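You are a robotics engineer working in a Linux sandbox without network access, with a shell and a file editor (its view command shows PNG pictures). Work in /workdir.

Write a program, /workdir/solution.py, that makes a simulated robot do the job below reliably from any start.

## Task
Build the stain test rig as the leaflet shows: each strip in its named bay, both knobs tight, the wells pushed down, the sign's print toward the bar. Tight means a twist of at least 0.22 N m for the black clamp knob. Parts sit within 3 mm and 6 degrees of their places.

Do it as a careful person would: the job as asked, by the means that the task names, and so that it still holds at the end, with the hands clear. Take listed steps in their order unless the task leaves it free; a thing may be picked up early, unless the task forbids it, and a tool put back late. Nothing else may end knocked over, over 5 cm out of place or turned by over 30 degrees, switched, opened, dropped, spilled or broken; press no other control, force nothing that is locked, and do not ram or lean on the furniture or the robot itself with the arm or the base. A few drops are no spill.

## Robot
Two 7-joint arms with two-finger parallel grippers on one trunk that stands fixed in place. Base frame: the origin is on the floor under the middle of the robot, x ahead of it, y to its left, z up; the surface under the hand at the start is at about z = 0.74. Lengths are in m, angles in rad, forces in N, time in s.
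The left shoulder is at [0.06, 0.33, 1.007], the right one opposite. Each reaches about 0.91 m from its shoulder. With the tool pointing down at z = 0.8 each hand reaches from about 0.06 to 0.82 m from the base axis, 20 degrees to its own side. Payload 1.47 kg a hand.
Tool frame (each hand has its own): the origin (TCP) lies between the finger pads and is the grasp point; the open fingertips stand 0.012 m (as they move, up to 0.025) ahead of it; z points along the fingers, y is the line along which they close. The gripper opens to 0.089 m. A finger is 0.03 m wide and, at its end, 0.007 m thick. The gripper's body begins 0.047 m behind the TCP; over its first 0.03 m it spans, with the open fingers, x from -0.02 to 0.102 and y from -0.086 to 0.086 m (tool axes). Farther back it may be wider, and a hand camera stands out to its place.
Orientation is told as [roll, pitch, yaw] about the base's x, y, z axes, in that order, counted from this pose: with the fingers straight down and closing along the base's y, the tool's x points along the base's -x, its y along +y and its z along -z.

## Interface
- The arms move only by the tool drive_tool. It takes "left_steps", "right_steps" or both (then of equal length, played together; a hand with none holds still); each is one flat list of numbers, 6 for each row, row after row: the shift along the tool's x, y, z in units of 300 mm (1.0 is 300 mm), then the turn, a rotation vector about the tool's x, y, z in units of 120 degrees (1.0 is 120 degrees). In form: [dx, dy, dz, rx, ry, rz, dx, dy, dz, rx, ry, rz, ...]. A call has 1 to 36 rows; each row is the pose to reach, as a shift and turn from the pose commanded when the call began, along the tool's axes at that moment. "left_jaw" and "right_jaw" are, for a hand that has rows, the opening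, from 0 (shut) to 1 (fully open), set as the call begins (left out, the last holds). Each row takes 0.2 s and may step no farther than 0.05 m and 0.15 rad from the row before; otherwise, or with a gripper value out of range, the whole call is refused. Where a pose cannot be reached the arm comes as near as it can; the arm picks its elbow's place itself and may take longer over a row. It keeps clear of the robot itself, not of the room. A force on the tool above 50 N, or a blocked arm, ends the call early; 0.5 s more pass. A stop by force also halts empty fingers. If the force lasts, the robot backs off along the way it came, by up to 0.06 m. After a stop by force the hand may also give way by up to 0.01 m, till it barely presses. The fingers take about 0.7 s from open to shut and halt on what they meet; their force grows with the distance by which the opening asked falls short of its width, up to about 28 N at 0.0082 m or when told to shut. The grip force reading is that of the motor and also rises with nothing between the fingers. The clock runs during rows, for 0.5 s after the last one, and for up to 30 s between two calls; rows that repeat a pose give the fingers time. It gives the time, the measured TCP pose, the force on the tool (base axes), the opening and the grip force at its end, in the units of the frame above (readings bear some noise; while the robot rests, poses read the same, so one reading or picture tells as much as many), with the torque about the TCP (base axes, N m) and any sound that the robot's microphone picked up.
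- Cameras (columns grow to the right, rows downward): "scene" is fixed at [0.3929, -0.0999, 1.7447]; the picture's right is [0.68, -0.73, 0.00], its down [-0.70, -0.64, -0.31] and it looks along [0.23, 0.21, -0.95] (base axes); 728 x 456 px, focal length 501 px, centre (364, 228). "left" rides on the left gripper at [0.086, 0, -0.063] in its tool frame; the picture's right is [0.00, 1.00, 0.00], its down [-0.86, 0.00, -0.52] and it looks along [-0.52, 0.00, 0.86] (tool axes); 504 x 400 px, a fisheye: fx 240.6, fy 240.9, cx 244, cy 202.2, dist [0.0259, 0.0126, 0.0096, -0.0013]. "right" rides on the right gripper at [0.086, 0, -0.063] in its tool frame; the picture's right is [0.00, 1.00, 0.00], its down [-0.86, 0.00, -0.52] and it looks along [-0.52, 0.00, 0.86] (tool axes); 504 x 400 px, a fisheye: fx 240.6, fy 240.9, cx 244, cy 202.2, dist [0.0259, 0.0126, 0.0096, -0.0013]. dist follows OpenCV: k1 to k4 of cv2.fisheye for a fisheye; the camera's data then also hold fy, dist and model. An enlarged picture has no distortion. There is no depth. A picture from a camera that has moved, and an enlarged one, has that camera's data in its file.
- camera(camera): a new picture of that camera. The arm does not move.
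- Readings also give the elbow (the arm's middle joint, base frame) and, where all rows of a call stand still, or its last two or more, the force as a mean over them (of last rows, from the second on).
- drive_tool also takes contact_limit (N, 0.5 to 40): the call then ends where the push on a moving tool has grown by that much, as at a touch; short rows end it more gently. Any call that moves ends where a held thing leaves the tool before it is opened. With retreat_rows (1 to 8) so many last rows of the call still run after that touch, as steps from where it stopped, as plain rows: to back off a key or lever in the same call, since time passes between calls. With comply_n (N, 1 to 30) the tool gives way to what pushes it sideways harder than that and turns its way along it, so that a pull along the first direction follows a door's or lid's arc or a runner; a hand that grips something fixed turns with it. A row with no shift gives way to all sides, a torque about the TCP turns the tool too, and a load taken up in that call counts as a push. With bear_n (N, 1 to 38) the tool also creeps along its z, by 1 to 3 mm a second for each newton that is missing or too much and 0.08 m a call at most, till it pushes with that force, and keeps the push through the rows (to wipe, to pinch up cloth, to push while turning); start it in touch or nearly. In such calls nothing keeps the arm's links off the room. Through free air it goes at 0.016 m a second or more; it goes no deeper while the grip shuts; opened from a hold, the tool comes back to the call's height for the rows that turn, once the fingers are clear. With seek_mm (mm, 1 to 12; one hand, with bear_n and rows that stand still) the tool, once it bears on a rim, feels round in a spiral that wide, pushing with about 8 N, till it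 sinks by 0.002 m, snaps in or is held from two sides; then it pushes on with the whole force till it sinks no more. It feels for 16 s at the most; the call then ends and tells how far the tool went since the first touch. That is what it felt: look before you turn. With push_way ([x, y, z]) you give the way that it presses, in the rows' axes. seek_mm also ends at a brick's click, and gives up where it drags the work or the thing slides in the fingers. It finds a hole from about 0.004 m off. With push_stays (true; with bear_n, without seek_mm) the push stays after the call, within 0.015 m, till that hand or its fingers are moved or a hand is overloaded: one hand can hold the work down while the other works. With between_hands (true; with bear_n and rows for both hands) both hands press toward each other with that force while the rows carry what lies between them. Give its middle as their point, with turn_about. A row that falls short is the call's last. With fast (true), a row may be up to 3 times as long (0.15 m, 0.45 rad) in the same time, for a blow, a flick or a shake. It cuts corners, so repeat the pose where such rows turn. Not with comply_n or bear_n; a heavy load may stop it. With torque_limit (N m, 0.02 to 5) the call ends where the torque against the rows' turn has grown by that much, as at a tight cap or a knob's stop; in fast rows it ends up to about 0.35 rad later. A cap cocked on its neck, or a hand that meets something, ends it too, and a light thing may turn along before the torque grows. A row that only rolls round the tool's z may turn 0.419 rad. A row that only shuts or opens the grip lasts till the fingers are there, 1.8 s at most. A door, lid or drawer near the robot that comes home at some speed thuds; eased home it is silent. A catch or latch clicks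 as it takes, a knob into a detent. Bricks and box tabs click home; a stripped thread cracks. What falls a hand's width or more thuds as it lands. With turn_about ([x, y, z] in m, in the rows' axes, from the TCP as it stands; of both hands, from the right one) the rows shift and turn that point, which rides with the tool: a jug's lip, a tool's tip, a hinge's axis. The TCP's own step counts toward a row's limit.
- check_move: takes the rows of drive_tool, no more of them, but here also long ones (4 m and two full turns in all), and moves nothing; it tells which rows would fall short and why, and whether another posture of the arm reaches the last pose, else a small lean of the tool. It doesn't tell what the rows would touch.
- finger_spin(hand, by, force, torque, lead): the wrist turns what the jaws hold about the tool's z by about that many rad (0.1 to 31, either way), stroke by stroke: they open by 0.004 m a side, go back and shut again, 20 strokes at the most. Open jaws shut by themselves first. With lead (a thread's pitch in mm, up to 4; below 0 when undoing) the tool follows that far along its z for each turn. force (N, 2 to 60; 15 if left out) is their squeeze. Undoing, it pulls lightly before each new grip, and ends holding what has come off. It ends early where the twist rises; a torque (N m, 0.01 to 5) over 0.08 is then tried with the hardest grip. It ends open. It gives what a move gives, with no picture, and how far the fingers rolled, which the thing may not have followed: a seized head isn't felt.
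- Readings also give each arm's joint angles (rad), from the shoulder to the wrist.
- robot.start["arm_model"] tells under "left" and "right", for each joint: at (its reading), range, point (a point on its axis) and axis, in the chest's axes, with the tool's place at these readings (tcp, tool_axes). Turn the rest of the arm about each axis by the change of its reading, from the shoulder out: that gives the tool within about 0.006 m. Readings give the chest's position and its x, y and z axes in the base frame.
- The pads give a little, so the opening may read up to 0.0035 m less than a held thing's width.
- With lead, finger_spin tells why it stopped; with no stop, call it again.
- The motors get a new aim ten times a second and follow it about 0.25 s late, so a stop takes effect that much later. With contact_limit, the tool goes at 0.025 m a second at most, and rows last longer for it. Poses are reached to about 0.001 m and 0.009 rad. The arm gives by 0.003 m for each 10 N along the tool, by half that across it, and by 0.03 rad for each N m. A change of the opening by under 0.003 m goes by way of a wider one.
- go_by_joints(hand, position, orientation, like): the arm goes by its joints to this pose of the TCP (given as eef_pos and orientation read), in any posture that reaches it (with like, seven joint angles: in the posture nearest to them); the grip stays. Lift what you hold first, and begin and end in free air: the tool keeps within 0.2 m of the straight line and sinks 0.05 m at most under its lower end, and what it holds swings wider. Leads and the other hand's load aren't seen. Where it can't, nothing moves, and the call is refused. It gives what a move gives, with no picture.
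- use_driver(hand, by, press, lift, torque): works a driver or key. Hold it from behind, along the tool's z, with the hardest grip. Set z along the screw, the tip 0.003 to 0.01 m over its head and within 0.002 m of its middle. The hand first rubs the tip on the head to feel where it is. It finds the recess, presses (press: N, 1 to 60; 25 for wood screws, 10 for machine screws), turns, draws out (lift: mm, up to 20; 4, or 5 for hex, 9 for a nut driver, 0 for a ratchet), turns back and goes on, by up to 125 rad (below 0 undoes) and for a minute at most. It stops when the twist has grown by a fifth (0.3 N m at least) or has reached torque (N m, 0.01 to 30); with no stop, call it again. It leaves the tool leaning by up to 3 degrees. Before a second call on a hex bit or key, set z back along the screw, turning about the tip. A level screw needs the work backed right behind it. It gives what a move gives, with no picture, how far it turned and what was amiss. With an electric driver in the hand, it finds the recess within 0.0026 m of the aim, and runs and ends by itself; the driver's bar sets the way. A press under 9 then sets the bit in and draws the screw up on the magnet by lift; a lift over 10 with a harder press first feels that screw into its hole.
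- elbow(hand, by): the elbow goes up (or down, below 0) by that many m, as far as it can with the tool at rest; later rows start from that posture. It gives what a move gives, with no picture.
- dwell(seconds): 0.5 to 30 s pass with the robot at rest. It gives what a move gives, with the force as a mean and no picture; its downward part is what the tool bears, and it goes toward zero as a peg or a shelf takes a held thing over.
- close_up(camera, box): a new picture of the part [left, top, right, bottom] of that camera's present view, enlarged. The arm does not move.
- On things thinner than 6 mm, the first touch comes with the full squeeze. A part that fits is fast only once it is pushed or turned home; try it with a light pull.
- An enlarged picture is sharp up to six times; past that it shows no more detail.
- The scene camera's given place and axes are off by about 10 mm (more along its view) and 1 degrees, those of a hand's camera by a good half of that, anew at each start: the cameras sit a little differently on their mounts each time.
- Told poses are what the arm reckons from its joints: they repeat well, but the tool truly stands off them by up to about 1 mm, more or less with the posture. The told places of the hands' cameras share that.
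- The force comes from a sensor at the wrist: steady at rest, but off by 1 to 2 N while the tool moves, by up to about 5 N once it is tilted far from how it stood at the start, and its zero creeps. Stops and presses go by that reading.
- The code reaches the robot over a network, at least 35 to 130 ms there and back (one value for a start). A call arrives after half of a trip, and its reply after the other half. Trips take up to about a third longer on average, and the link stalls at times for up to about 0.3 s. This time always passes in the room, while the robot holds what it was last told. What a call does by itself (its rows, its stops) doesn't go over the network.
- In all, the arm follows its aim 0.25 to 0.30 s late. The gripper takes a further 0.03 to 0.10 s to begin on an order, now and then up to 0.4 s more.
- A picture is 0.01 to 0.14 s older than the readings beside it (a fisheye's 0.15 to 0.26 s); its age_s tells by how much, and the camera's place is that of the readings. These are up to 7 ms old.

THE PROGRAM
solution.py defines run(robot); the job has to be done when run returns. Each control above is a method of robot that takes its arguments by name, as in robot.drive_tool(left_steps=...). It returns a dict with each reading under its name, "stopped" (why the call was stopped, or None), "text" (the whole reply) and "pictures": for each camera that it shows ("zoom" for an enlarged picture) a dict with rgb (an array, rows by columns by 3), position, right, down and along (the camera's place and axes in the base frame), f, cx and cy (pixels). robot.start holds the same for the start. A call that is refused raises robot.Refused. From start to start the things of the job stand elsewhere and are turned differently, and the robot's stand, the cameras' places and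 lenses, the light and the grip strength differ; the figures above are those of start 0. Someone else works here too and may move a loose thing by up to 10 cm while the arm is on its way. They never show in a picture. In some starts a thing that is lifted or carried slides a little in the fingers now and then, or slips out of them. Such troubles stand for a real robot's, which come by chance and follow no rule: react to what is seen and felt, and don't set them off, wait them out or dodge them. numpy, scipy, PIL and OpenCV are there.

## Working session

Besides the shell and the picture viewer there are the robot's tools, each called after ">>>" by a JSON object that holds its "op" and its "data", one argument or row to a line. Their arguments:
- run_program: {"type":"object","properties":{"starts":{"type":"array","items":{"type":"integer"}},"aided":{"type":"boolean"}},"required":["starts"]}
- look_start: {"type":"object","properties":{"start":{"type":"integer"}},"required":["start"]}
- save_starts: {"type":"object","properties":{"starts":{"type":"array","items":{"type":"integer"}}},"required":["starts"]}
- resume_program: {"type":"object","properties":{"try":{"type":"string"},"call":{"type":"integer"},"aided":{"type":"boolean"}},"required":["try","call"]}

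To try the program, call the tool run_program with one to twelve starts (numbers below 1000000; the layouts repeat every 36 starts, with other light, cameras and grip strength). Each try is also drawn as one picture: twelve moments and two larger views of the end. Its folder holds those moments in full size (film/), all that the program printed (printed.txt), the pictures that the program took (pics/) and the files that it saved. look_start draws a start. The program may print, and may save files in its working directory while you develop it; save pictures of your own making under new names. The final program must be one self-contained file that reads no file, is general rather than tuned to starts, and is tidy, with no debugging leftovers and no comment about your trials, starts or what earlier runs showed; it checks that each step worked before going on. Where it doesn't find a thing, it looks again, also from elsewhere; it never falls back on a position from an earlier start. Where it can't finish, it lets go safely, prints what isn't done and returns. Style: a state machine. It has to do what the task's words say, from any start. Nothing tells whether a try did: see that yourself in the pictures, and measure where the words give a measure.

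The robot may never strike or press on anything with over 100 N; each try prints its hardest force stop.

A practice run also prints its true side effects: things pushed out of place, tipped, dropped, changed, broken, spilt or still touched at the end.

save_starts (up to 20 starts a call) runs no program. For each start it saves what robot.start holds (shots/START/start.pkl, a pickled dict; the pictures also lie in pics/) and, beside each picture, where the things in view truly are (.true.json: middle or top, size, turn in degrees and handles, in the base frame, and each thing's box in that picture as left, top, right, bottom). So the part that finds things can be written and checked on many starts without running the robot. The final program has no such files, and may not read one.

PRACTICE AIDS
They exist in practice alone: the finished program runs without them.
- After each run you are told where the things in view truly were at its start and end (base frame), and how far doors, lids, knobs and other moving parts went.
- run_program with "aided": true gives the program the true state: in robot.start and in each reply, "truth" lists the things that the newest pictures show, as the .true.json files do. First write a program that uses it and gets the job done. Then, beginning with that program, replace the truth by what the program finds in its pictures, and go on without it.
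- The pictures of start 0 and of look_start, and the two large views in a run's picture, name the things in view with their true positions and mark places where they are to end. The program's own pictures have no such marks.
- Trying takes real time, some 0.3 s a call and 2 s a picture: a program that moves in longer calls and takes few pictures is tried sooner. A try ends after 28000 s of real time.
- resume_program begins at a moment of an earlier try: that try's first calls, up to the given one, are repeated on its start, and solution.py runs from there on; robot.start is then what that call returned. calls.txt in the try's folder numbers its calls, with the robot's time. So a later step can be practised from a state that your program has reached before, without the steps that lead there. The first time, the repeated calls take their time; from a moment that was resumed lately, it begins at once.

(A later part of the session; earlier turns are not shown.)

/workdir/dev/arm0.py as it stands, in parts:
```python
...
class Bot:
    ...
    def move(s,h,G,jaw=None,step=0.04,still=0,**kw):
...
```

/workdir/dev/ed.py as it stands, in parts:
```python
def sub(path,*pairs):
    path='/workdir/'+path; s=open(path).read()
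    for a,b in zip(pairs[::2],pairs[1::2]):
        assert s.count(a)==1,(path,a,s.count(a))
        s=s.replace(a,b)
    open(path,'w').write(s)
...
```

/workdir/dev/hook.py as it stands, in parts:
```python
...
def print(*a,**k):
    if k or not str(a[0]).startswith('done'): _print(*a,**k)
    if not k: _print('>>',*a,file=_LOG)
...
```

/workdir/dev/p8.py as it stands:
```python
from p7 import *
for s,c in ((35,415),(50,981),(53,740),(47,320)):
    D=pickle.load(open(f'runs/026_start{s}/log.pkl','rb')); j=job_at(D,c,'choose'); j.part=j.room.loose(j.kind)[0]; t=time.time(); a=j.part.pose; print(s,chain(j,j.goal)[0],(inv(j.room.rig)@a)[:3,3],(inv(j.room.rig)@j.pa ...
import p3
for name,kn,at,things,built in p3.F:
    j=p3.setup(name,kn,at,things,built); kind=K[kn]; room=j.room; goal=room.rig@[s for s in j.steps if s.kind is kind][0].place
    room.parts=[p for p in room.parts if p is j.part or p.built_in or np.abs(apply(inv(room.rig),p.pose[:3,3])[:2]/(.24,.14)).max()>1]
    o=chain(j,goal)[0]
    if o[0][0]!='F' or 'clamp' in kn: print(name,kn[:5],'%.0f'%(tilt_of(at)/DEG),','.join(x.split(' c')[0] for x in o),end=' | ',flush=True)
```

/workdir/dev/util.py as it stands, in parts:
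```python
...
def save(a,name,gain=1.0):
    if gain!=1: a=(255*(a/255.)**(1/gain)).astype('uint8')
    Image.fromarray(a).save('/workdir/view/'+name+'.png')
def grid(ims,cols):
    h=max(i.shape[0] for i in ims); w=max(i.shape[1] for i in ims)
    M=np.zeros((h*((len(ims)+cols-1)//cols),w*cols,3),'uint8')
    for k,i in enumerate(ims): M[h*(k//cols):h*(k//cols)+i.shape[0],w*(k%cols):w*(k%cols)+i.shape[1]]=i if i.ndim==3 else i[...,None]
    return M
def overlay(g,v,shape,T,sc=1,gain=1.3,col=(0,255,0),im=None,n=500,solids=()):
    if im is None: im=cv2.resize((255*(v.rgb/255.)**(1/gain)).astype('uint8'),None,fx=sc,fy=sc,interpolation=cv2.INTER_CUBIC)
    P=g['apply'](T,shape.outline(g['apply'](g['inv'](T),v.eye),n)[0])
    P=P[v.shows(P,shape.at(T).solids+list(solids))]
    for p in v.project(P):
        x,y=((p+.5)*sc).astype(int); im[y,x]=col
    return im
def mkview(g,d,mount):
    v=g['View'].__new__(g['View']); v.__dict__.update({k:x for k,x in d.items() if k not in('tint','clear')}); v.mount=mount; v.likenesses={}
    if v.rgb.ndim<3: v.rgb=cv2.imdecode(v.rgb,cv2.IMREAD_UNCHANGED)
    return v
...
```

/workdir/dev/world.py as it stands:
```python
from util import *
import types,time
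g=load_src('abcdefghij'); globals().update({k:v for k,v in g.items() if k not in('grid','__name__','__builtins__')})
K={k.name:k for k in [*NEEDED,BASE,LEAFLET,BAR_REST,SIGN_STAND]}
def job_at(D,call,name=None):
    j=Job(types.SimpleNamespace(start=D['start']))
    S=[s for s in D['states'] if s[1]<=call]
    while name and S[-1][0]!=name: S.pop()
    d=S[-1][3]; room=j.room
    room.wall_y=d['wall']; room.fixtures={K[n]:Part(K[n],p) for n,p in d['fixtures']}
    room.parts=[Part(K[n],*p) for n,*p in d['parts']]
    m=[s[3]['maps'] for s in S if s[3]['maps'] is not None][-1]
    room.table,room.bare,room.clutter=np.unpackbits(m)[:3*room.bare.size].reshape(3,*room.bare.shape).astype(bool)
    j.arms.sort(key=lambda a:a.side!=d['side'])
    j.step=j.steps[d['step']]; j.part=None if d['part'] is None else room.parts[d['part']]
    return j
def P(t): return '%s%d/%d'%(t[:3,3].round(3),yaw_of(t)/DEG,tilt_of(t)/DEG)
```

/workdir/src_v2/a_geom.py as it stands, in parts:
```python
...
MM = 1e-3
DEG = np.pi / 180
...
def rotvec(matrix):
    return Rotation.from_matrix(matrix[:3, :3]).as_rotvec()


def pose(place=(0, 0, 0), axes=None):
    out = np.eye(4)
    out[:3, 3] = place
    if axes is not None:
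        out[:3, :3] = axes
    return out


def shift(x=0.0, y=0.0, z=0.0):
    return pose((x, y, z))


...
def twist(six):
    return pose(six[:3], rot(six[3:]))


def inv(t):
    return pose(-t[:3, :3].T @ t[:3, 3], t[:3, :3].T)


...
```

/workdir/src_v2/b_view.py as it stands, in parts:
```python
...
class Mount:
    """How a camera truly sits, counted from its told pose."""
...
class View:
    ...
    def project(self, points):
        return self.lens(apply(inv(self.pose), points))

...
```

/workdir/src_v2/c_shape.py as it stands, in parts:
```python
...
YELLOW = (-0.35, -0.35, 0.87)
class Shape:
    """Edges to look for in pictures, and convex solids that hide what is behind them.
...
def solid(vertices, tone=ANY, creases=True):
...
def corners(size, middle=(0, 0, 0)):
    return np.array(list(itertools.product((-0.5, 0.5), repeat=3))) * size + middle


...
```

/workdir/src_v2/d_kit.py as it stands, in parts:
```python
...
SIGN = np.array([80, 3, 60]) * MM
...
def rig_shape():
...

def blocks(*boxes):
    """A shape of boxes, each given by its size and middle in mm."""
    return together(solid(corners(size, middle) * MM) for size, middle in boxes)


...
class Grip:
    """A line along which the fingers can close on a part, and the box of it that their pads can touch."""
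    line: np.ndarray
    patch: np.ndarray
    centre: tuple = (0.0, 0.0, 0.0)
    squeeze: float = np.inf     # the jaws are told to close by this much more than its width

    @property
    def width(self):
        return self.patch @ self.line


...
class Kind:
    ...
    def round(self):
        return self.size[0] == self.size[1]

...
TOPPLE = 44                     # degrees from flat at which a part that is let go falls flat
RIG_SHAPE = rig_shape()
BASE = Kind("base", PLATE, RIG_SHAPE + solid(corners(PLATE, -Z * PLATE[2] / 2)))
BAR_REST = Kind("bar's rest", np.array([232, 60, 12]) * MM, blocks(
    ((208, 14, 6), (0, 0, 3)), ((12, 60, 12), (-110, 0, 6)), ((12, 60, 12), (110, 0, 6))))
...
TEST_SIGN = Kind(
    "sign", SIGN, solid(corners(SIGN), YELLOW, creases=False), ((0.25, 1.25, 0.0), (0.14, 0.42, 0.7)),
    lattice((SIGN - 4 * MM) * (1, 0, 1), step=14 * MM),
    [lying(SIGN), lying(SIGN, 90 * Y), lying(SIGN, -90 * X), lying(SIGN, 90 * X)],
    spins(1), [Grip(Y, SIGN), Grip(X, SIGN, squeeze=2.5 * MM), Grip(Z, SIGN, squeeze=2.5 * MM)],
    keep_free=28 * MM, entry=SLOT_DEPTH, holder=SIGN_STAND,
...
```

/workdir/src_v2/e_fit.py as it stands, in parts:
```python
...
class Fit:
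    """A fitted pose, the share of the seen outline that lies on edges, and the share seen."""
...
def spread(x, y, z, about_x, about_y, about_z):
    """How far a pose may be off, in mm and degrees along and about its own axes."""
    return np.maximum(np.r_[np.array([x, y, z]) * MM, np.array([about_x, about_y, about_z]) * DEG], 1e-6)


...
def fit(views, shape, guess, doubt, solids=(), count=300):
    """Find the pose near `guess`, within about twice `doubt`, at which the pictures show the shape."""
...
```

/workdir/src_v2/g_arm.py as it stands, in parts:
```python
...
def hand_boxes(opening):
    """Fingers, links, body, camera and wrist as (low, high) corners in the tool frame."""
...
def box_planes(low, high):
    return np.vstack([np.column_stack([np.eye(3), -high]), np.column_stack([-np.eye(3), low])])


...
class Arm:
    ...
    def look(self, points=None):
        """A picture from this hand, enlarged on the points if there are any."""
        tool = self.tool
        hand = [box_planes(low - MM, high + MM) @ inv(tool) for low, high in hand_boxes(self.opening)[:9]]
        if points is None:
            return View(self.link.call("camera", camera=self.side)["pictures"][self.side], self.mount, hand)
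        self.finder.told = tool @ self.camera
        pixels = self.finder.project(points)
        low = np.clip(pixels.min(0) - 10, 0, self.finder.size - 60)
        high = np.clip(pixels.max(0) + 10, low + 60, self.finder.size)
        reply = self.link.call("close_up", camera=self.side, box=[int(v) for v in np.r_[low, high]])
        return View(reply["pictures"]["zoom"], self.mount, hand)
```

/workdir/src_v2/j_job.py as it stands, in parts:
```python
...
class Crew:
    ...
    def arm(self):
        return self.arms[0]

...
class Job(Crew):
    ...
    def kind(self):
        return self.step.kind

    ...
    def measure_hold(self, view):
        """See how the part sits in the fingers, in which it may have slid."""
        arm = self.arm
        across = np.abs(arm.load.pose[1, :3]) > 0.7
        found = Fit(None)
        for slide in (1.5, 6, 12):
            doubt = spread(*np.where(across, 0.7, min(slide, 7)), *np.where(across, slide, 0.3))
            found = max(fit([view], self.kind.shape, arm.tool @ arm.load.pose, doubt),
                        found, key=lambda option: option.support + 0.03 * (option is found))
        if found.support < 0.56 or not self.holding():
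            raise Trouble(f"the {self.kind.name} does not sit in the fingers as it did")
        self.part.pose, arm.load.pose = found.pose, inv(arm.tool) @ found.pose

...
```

```bash
cd /workdir && cat > dev/m13.py <<'EOF'
from world import *
L=pickle.load(open('dev/signs.pkl','rb'))
def view(d,fix,tool,extra):
    v=mkview(g,d,Mount(fix)); v.hand=[box_planes(lo-MM,hi+MM)@inv(tool) for lo,hi in hand_boxes(.003+extra)[:9]]; return v
def run(shape,slide,extra,off=pose()):
    R=[]
    for n,load,vs in L:
        r=[]
        for d,fix,tool in (vs*2)[:2]:
            v=view(d,fix,tool,extra); f=fit([v],shape,tool@load@off,spread(min(slide,7),.7,min(slide,7),.3,slide,.3),(),300); e=inv(tool@load)@f.pose; s=np.sign(load[0,0])
            r.append([s*e[0,3]*1e3,e[2,3]*1e3,s*rotvec(e)[1]/DEG,f.support])
        R.append(r)
    return np.array(R)
def shp(n,cre,th=3):
    b=solid(corners(np.array([80,th,60])*MM),YELLOW,False); e=b.edges[np.abs(b.edges[:,0,1]-b.edges[:,1,1])>MM].copy(); e[:,:2,1]*=.5
    return b+Shape(np.tile(e,(n,1,1)),creases=cre)
def st(R): R=R.reshape(-1,4); return 'med %s q90 %s max %s'%(np.median(R,0).round(2),np.quantile(np.abs(R[:,:3]),.9,0).round(1),np.sort(np.abs(R[:,:3]),0)[-3].round(1))
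if __name__=='__main__':
    print(st(run(TEST_SIGN.shape,6,0)))
    for ex in (.003,.006):
      for n,c in ((8,False),(8,True),(16,True)):
        print(ex,n,c,st(run(shp(n,c),6,ex)),'| off',st(run(shp(n,c),12,ex,twist(np.array([.003,0,.008,0,.1,0])))))
EOF
python dev/m13.py
```

```text
med [ 0.16  0.7  -0.32  1.  ] q90 [2.3 4.7 2.8] max [4.6 6.7 4.9]
0.003 8 False med [ 0.18  0.67 -0.33  0.87] q90 [1.5 5.9 3.4] max [2.6 6.5 5.5] | off med [ 0.26  0.75 -0.36  0.87] q90 [1.5 3.  3.5] max [2.3 5.  6.8]
0.003 8 True med [0.19 0.34 0.11 0.88] q90 [2.2 4.2 1.7] max [4.9 7.8 2.5] | off med [0.31 0.65 0.26 0.88] q90 [2.6 5.7 3.8] max [4.8 8.9 6.8]
0.003 16 True med [0.21 0.41 0.08 0.89] q90 [1.4 3.9 2.4] max [1.6 6.1 5.7] | off med [0.36 0.7  0.28 0.88] q90 [2.7 7.5 6.1] max [ 6.1 10.9 11.6]
0.006 8 False med [ 0.19  0.67 -0.28  0.83] q90 [1.9 6.  3.4] max [2.6 6.7 5.9] | off med [ 0.23  0.73 -0.33  0.83] q90 [1.4 3.6 3.4] max [2.4 6.7 6.8]
0.006 8 True med [0.2  0.37 0.09 0.85] q90 [2.5 7.  2.5] max [4.3 8.2 3.3] | off med [0.34 0.59 0.19 0.82] q90 [2.1 6.6 5.1] max [ 2.7 10.7  6.8]
0.006 16 True med [0.25 0.44 0.11 0.86] q90 [1.4 3.9 2.4] max [2.3 6.5 5.7] | off med [0.38 0.64 0.21 0.82] q90 [2.7 8.6 4.3] max [ 6.1 11.2 11.6]
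```

```bash
cd /workdir && cat > /tmp/q.py <<'EOF'
import sys; sys.path.insert(0,'dev')
from m13 import *
S=shp(16,True); A=run(S,6,.003); ims=[]
for (n,load,vs),a in zip(L,A):
    k=np.abs(a[:,:3]).max(1).argmax()
    if np.abs(a[k,:3]).max()>2.5:
        print(n,a[:,:3].round(1).ravel()); d,fix,tool=(vs*2)[k]; v=view(d,fix,tool,.003)
        im=overlay(g,v,S,tool@load,sc=1.3,n=200); c=int(v.project((tool@load)[:3,3])[0]*1.3); ims.append(im[:,max(c-70,0):c+70])
save(grid(ims,len(ims)),'a')
EOF
python /tmp/q.py
```

```text
017_start4 [-1.4  0.6  0.  -1.6 -6.1 -1.9]
022_start13 [ 0.5  4.   5.1 -1.1  2.3  1.5]
022_start20 [-1.3 -0.5 -2.5 -2.5 -2.8 -5.7]
023_start25 [-1.3 -7.2 -6.1 -1.3 -7.2 -6.1]
023_start28 [-1.4  0.3 -0.   4.9  4.  -2.5]
023_start32 [1.5 5.4 0.4 0.8 0.7 0. ]
```

View /workdir/view/a.png

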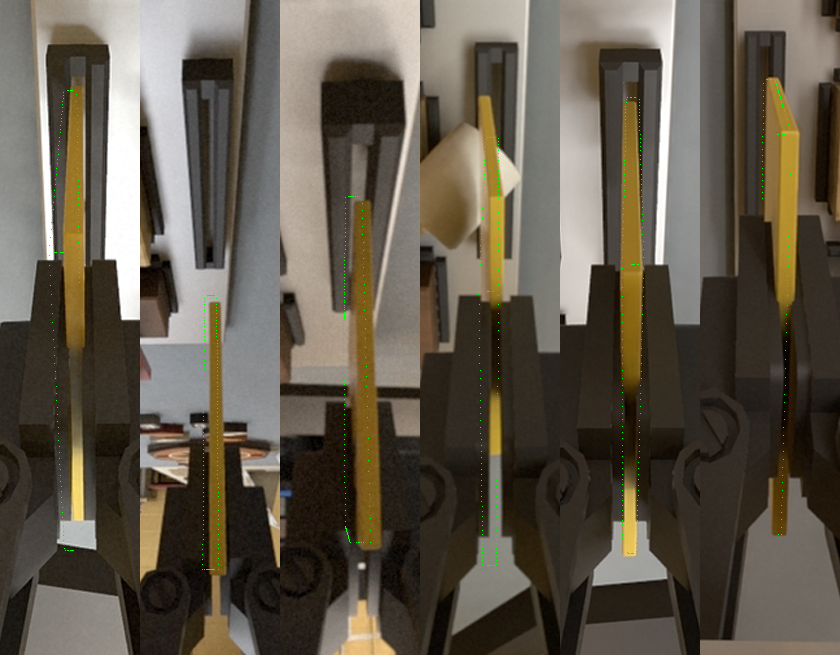

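```bash
cd /workdir && cat > dev/m14.py <<'EOF'
from m13 import *
def hold(v,shape,T,margin,stages):
    found=Fit(None)
    for slide,sag in stages:
        found=max(fit([v],shape,shift(z=-sag*MM)@T,spread(min(slide,5),.7,min(slide,5),.3,slide,.3)),found,key=lambda o:o.support+margin*(o is found))
    return found
rng=np.random.default_rng(1); C=[]
for n,load,vs in L:
    if n in('017_start4','023_start25'): continue
    for d,fix,tool in vs:
        v=view(d,fix,tool,.004); ref=fit([v],shp(8,True),tool@load,spread(1.5,.7,1,.3,.7,.3)).pose
        C.append((v,tool@load,ref,shift(z=rng.uniform(3,20)*MM)@ref@twist(np.array([rng.normal(0,.002),0,0,0,rng.normal(0,.08),0]))))
for nm,shape,margin,stages in (('old',TEST_SIGN.shape,.03,((1.5,0),(6,0),(12,0))),('8T',shp(8,True),.06,((1.5,0),(6,0),(6,8),(10,16))),('8F',shp(8,False),.06,((1.5,0),(6,0),(6,8),(10,16))),('16T',shp(16,True),.06,((1.5,0),(6,0),(6,8),(10,16))),('8T5',shp(8,True),.05,((1.5,0),(3,4),(4,10),(4,17),(10,8)))):
    o=[]
    for which in (1,3):
        R=[]
        for c in C:
            f=hold(c[0],shape,c[which],margin,stages); e=inv(c[2])@f.pose; R.append([e[0,3]*1e3,e[2,3]*1e3,rotvec(e)[1]/DEG,f.support])
        R=np.abs(R); o.append('q75 %s q90 %s max %s minsup %.2f'%(*np.quantile(R[:,:3],[.75,.9,1],0).round(1),R[:,3].min()))
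    print(nm,*o,sep='\n   ')
EOF
python dev/m14.py; grep -h "fit measure_hold" runs/02[367]*/trace.txt | awk '{k=$0; sub(/.*seen [0-9.]+ /,"",k); gsub(/[][]/," ",k); split(k,a," "); m=0; for(i=1;i<=6;i++) if (a[i]^2>m) m=a[i]^2; if (m>16 && NR%3==0) print}' | cut -c22-120 | grep -v "^sign" | head -30
```

```text
old
   q75 [0.2 0.5 0.8] q90 [1.2 1.1 1.6] max [5.7 3.5 5. ] minsup 0.63
   q75 [1.7 6.  3. ] q90 [ 2.5 12.   6.1] max [ 5.2 19.5 10.2] minsup 0.57
8T
   q75 [0.  0.1 0. ] q90 [0.1 0.2 0.2] max [0.7 2.3 5. ] minsup 0.67
   q75 [0.6 1.6 1.1] q90 [1.7 4.7 3.2] max [ 4.4 12.8 10.6] minsup 0.63
8F
   q75 [0.1 0.3 0.6] q90 [0.2 0.5 0.8] max [0.7 2.3 5. ] minsup 0.66
   q75 [0.9 2.5 2. ] q90 [2.3 5.4 3.5] max [ 4.4 16.2 10.6] minsup 0.66
16T
   q75 [0. 0. 0.] q90 [0.1 0.3 0.2] max [0.6 1.5 2.7] minsup 0.71
   q75 [0.8 1.5 0.8] q90 [1.8 5.5 2.2] max [ 4.4 12.8 10.3] minsup 0.71
8T5
   q75 [0.  0.1 0. ] q90 [0.1 0.2 0.2] max [0.3 0.7 0.7] minsup 0.67
   q75 [0.8 1.9 0.8] q90 [1.8 4.9 3.1] max [ 3.2 12.8  8.8] minsup 0.63
plastic strip v [15] sup 0.81 seen 0.82 [-0.1  1.  -4.2] [ 2.4 -0.1  0.1]
pine strip v [34] sup 0.70 seen 0.82 [ 0.3 15.1 -0. ] [ 0.3 -0.2  0.1]
composite strip v [49] sup 0.53 seen 0.84 [ -1.8 -12.7   6.2] [ 5.   0.1 -0.1]
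composite strip v [31] sup 0.71 seen 0.89 [ 1.   4.7 -2.2] [-8.   0.2 -0.2]
plastic strip v [15] sup 0.50 seen 0.81 [ 0.4  5.3 11.1] [-16.6   0.1  -0.2]
plastic strip v [17] sup 0.55 seen 0.90 [ 0.8 12.1  3.6] [-5.5  0.   0.3]
composite strip v [31] sup 0.71 seen 0.85 [0.3 9.6 1. ] [-6.6  0.  -0.1]
plastic strip v [15] sup 0.80 seen 0.82 [-0.3 -0.4 -4.7] [-0.5 -0.2 -0. ]
composite strip v [41] sup 0.58 seen 0.82 [-0.1 -6.1  1.3] [ 2.7 -0.   0. ]
plastic strip v [17] sup 0.51 seen 0.81 [-0.5 10.7  0.7] [ 3.4 -0.   0. ]
composite strip v [45] sup 0.59 seen 0.81 [ 0.4 10.8  1.1] [-4.  -0.3 -0. ]
plastic strip v [17] sup 0.57 seen 0.90 [0.3 5.7 0.5] [-4.   0.   0.3]
composite strip v [31] sup 0.68 seen 0.90 [-0.8 -5.  -1.3] [ 6.9 -0.   0. ]
composite strip v [45] sup 0.67 seen 0.90 [ 0.7 -5.4 -0.9] [ 6.1 -0.2 -0. ]
composite strip v [59] sup 0.56 seen 0.82 [ 0.  -6.1  1.8] [3.2 0.  0.2]
plastic strip v [25] sup 0.57 seen 0.90 [1.  1.3 7.1] [-8.6  0.2 -0.2]
plastic strip v [17] sup 0.68 seen 0.90 [0.9 7.4 0.1] [-5.2 -0.  -0. ]
composite strip v [31] sup 0.56 seen 0.81 [ 0.  -6.2 -0. ] [ 4.4 -0.1 -0.1]
clamp bar v [114] sup 0.98 seen 0.77 [-0.5 -0.5 -5.1] [-0.  -2.5  0. ]
plastic strip v [17] sup 0.66 seen 0.89 [0.1 6.1 0.5] [-3.3  0.   0.3]
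composite strip v [31] sup 0.54 seen 0.81 [ 0.1 -6.6  0.9] [2.8 0.  0. ]
```

```bash
cd /workdir && cat > /tmp/e6.py <<'EOF'
import sys; sys.path.insert(0,'dev')
from ed import *
sub('src/d_kit.py','''def blocks(*boxes):''','''def sign_on_edge():
    """Seen along its faces, the sign shows its pose by its corners, whose short edges therefore count many times."""
    edges = SIGN_SHAPE.edges[SIGN_SHAPE.edges[:, 0, 1] != SIGN_SHAPE.edges[:, 1, 1]]
    edges[:, :2, 1] /= 2
    return SIGN_SHAPE + Shape(np.tile(edges, (14, 1, 1)))


def blocks(*boxes):''',
'''than its width
''','''than its width
    shape: Shape = None         # what the hand's camera is to look for, if not the part's usual shape
''',
'''RIG_SHAPE = rig_shape()
''','''RIG_SHAPE = rig_shape()
SIGN_SHAPE = solid(corners(SIGN), YELLOW, creases=False)
''',
'"sign", SIGN, solid(corners(SIGN), YELLOW, creases=False),','"sign", SIGN, SIGN_SHAPE,',
'[Grip(Y, SIGN), ','[Grip(Y, SIGN, shape=sign_on_edge()), ')
sub('src/g_arm.py','''        hand = [box_planes(low - MM, high + MM) @ inv(tool) for low, high in hand_boxes(self.opening)[:9]]''',
'''        hand = [box_planes(low - MM, high + MM) @ inv(tool) for low, high in hand_boxes(max(self.opening, 7 * MM))[:9]]''')
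sub('src/j_job.py','''        found = Fit(None)
        for slide in (1.5, 6, 12):
            doubt = spread(*np.where(across, 0.7, min(slide, 7)), *np.where(across, slide, 0.3))
            found = max(fit([view], self.kind.shape, arm.tool @ arm.load.pose, doubt),
                        found, key=lambda option: option.support + 0.03 * (option is found))
''','''        shape, found = self.move.grip.shape or self.kind.shape, Fit(None)
        for slide, sag in ((1.5, 0), (6, 0), (6, 8), (10, 16)):
            doubt = spread(*np.where(across, 0.7, min(slide, 6)), *np.where(across, slide, 0.3))
            guess = arm.tool @ pose(-sag * MM * arm.tool[2, :3] * (1, 0, 1)) @ arm.load.pose
            found = max(fit([view], shape, guess, doubt), found,
                        key=lambda option: option.support + 0.06 * (option is found))
''')
EOF
python /tmp/e6.py; ./mk.sh dev/hook.py
```

```text
(no output)
```

>>> {"op": "run_program", "data": {
  "starts": [71,72,73]
}}

```text
start 71: the program ran to its end; ended at 1128 s after 490 calls; force stops 0; side effects: none; picture: runs/028_start71/film.png
truly, at the start (base frame, m): test rig base middle [0.459, -0.051, 0.773], turned 11.0 degrees; plastic test strip middle [0.574, 0.17, 0.752], turned -95.0 degrees; pine test strip middle [0.703, 0.257, 0.752], turned 96.0 degrees; composite test strip middle [0.445, 0.136, 0.752], turned -59.0 degrees; red clamp bar middle [0.752, 0.035, 0.757], turned -89.0 degrees; white stain well middle [0.679, -0.233, 0.758], turned 57.0 degrees; white stain well middle [0.666, -0.292, 0.758], turned 32.0 degrees; white stain well middle [0.793, -0.292, 0.758], turned 36.0 degrees; yellow test sign middle [0.578, 0.285, 0.782], turned -119.0 degrees; black clamp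 knob middle [0.603, -0.268, 0.751], turned 117.0 degrees; black clamp knob middle [0.483, -0.232, 0.751], turned 110.0 degrees; pine card stand middle [0.577, 0.286, 0.752], turned -119.0 degrees; east letter tile middle [0.543, -0.48, 0.75], turned -170.0 degrees
truly, at the end (base frame, m): test rig base middle [0.458, -0.051, 0.773], turned 11.0 degrees; plastic test strip middle [0.384, -0.07, 0.767], turned -169.0 degrees; pine test strip middle [0.458, -0.056, 0.767], turned 11.0 degrees; composite test strip middle [0.534, -0.041, 0.767], turned -169.0 degrees; red clamp bar middle [0.458, -0.056, 0.785], turned -169.0 degrees; white stain well middle [0.384, -0.07, 0.798], turned 63.0 degrees; white stain well middle [0.459, -0.055, 0.798], turned 60.0 degrees; white stain well middle [0.532, -0.042, 0.798], turned 71.0 degrees; yellow test sign middle [0.445, 0.015, 0.785], turned 11.0 degrees; black clamp knob middle [0.596, -0.029, 0.801], turned 147.0 degrees; black clamp knob middle [0.321, -0.083, 0.801], turned 86.0 degrees; east letter tile middle [0.543, -0.48, 0.75], turned -170.0 degrees; pine card stand middle [0.578, 0.285, 0.752], turned -118.0 degrees; orange compass point middle [0.551, -0.56, 0.75], turned 86.0 degrees; cream compass point middle [0.556, -0.639, 0.75], turned -82.0 degrees; south letter tile middle [0.633, -0.48, 0.75], turned 5.0 degrees
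plastic strip in its bay, grasp: the fingers met something on their way down
plastic strip in its bay, carry: stopped in row 7 (left hand): the held thing left the tool; the commanded pose is now the measured one
composite strip in its bay, grasp: stopped in row 9 (left hand): the held thing left the tool; the commanded pose is now the measured one
clamp bar on the studs, check: the clamp bar does not sit as it should
sign in its slot, print toward the bar, carry: stopped in row 3 (left hand): the held thing left the tool; the commanded pose is now the measured one
The rig is built.

start 72: the program ran to its end; ended at 872 s after 341 calls; force stops 0; side effects: none; picture: runs/028_start72/film.png
truly, at the start (base frame, m): test rig base middle [0.563, 0.126, 0.773], turned -80.0 degrees; plastic test strip middle [0.515, 0.453, 0.752], turned -165.0 degrees; pine test strip middle [0.593, 0.494, 0.752], turned 3.0 degrees; composite test strip middle [0.807, 0.342, 0.752], turned -103.0 degrees; red clamp bar middle [0.724, 0.108, 0.757], turned -94.0 degrees; white stain well middle [0.482, -0.247, 0.758], turned 34.0 degrees; white stain well middle [0.695, -0.11, 0.758], turned -8.0 degrees; white stain well middle [0.585, -0.117, 0.758], turned 66.0 degrees; yellow test sign middle [0.687, 0.382, 0.782], turned -80.0 degrees; black clamp knob middle [0.521, -0.182, 0.751], turned -88.0 degrees; black clamp knob middle [0.666, -0.188, 0.751], turned -144.0 degrees; east letter tile middle [0.543, -0.38, 0.75], turned -170.0 degrees; south letter tile middle [0.633, -0.38, 0.75], turned 5.0 degrees
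truly, at the end (base frame, m): test rig base middle [0.562, 0.125, 0.773], turned -80.0 degrees; plastic test strip middle [0.544, 0.198, 0.767], turned 100.0 degrees; pine test strip middle [0.557, 0.125, 0.767], turned -80.0 degrees; composite test strip middle [0.571, 0.05, 0.767], turned -80.0 degrees; red clamp bar middle [0.558, 0.124, 0.785], turned -80.0 degrees; white stain well middle [0.572, 0.05, 0.798], turned -29.0 degrees; white stain well middle [0.559, 0.125, 0.798], turned -1.0 degrees; white stain well middle [0.545, 0.199, 0.798], turned 78.0 degrees; yellow test sign middle [0.629, 0.138, 0.785], turned -80.0 degrees; black clamp knob middle [0.533, 0.262, 0.801], turned -98.0 degrees; black clamp knob middle [0.582, -0.013, 0.801], turned -159.0 degrees; cream compass point middle [0.556, -0.54, 0.75], turned -82.0 degrees; orange compass point middle [0.55, -0.46, 0.75], turned 86.0 degrees; east letter tile middle [0.543, -0.38, 0.75], turned -170.0 degrees; south letter tile middle [0.633, -0.38, 0.75], turned 5.0 degrees
The rig is built.

start 73: the program ran to its end; ended at 838 s after 335 calls; force stops 0; side effects: none; picture: runs/028_start73/film.png
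truly, at the start (base frame, m): test rig base middle [0.604, 0.043, 0.773], turned -90.0 degrees; plastic test strip middle [0.415, 0.022, 0.752], turned -162.0 degrees; pine test strip middle [0.474, 0.465, 0.752], turned -80.0 degrees; composite test strip middle [0.624, 0.318, 0.752], turned -37.0 degrees; red clamp bar middle [0.731, 0.059, 0.757], turned -90.0 degrees; white stain well middle [0.621, -0.297, 0.758], turned -7.0 degrees; white stain well middle [0.671, -0.344, 0.758], turned 10.0 degrees; white stain well middle [0.559, -0.2, 0.758], turned 130.0 degrees; yellow test sign middle [0.771, 0.306, 0.782], turned -93.0 degrees; black clamp knob middle [0.342, -0.126, 0.751], turned -51.0 degrees; black clamp knob middle [0.438, -0.083, 0.751], turned -60.0 degrees
truly, at the end (base frame, m): test rig base middle [0.603, 0.043, 0.773], turned -90.0 degrees; plastic test strip middle [0.598, 0.118, 0.767], turned -90.0 degrees; pine test strip middle [0.598, 0.043, 0.767], turned -90.0 degrees; composite test strip middle [0.599, -0.033, 0.767], turned -90.0 degrees; red clamp bar middle [0.599, 0.043, 0.785], turned -90.0 degrees; white stain well middle [0.6, 0.043, 0.798], turned 9.0 degrees; white stain well middle [0.6, -0.033, 0.798], turned 42.0 degrees; white stain well middle [0.6, 0.118, 0.798], turned 148.0 degrees; yellow test sign middle [0.672, 0.043, 0.785], turned -90.0 degrees; black clamp knob middle [0.599, -0.097, 0.801], turned -47.0 degrees; black clamp knob middle [0.598, 0.183, 0.801], turned -76.0 degrees; east letter tile middle [0.543, -0.43, 0.75], turned -170.0 degrees; orange compass point middle [0.55, -0.51, 0.75], turned 86.0 degrees; cream compass point middle [0.556, -0.59, 0.75], turned -82.0 degrees; south letter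 tile middle [0.633, -0.43, 0.75], turned 5.0 degrees
The rig is built.
```

```bash
cd /workdir && grep -B5 -A12 "bar does not sit" runs/028_start71/trace.txt | sed 's/stopped in.*muc//' | cut -c1-150; cat dev/v12.py
```

```text
    off aim rise 233 [-1.1  2.7 -3. ] [ 0.4 -1.3  1.3]
CHECK call 233 view 70 left [ 0.4582 -0.0517  0.8759] 0.0535
    fit refit_rig rig v [70, 71] sup 0.68 seen 0.33 [-0.6  1.6  0.2] [-0.1 -0.   0.3]
    fit refit_rig rig v [70, 71] sup 0.68 seen 0.33 [-0.6  1.7  0.1] [-0.1 -0.   0.3]
    fit seated clamp bar v [70] sup 0.83 seen 0.80 [0.4 0.  0.5] [ 0.1  0.  -0.2]
>> clamp bar on the studs, check: the clamp bar does not sit as it should
RECOVER call 235 view 72 left [ 0.4582 -0.0517  0.8759] 0.0535
SEARCH call 235 view 72 left [ 0.4582 -0.0517  0.8759] 0.0535
    fit refit_rig rig v [72, 73, 74] sup 0.58 seen 0.72 [ 1.3 -0.2 -0.3] [-0.1  0.1 -0.1]
    fit refit_rig rig v [72, 73, 74] sup 0.58 seen 0.72 [ 1.3 -0.2 -0.4] [-0.1  0.1 -0.1]
    fallen 0.92[ 0.459 -0.055  0.784]-169/0 0.92[ 0.459 -0.055  0.784]10/0 0.92[ 0.459 -0.055  0.784]10/0
SEARCH call 245 view 75 left [ 0.459  -0.0567  0.9295] 0.0884
EXAMINE call 245 view 75 left [ 0.459  -0.0567  0.9295] 0.0884
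    fit pin_down clamp bar v [75, 77, 79] sup 0.90 seen 0.99 [-0. -0.  0.] [-0. -0.  0.]
    -> [ 0.459 -0.055  0.785]-169/0 sure
CHOOSE call 257 view 81 left [ 0.459  -0.055   0.9443] 0.0884
>> done: clamp bar on the studs
CHOOSE call 257 view 81 left [ 0.459  -0.055   0.9443] 0.0884
from world import *
for p in sorted(glob.glob('/workdir/runs/023_start*'))+['/workdir/runs/022_start16']:
    D=loadrun(g,p); S=D['states']; o=[]
    for a in S:
        if a[0]=='check' and a[3]['step'] in(3,4,5,9):
            j=job_at(D,a[1],'check'); at=j.goal; solids=j.room.solids(at,j.part)
            o.append(int(in_place(j.kind,at,right_way_round(D['views'][a[2]:a[2]+2],j.kind,at,solids))))
    print(p[-8:],o)
```

```bash
cd /workdir && cat mk.sh && wc -l src/*.py && awk 'length>120' src/*.py
```

```text
#!/bin/bash
# ./mk.sh [extra files]: build solution.py
cd /workdir; cat src/[a-z]_*.py "$@" > solution.py; python -c "
import runpy; runpy.run_path('solution.py')"; rm -f trace.txt
    96 src/a_geom.py
   135 src/b_view.py
   101 src/c_shape.py
   215 src/d_kit.py
   157 src/e_fit.py
   122 src/f_find.py
   160 src/f_gfall.py
   416 src/g_arm.py
   189 src/h_room.py
   275 src/i_plan.py
   547 src/j_job.py
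  2413 total
```

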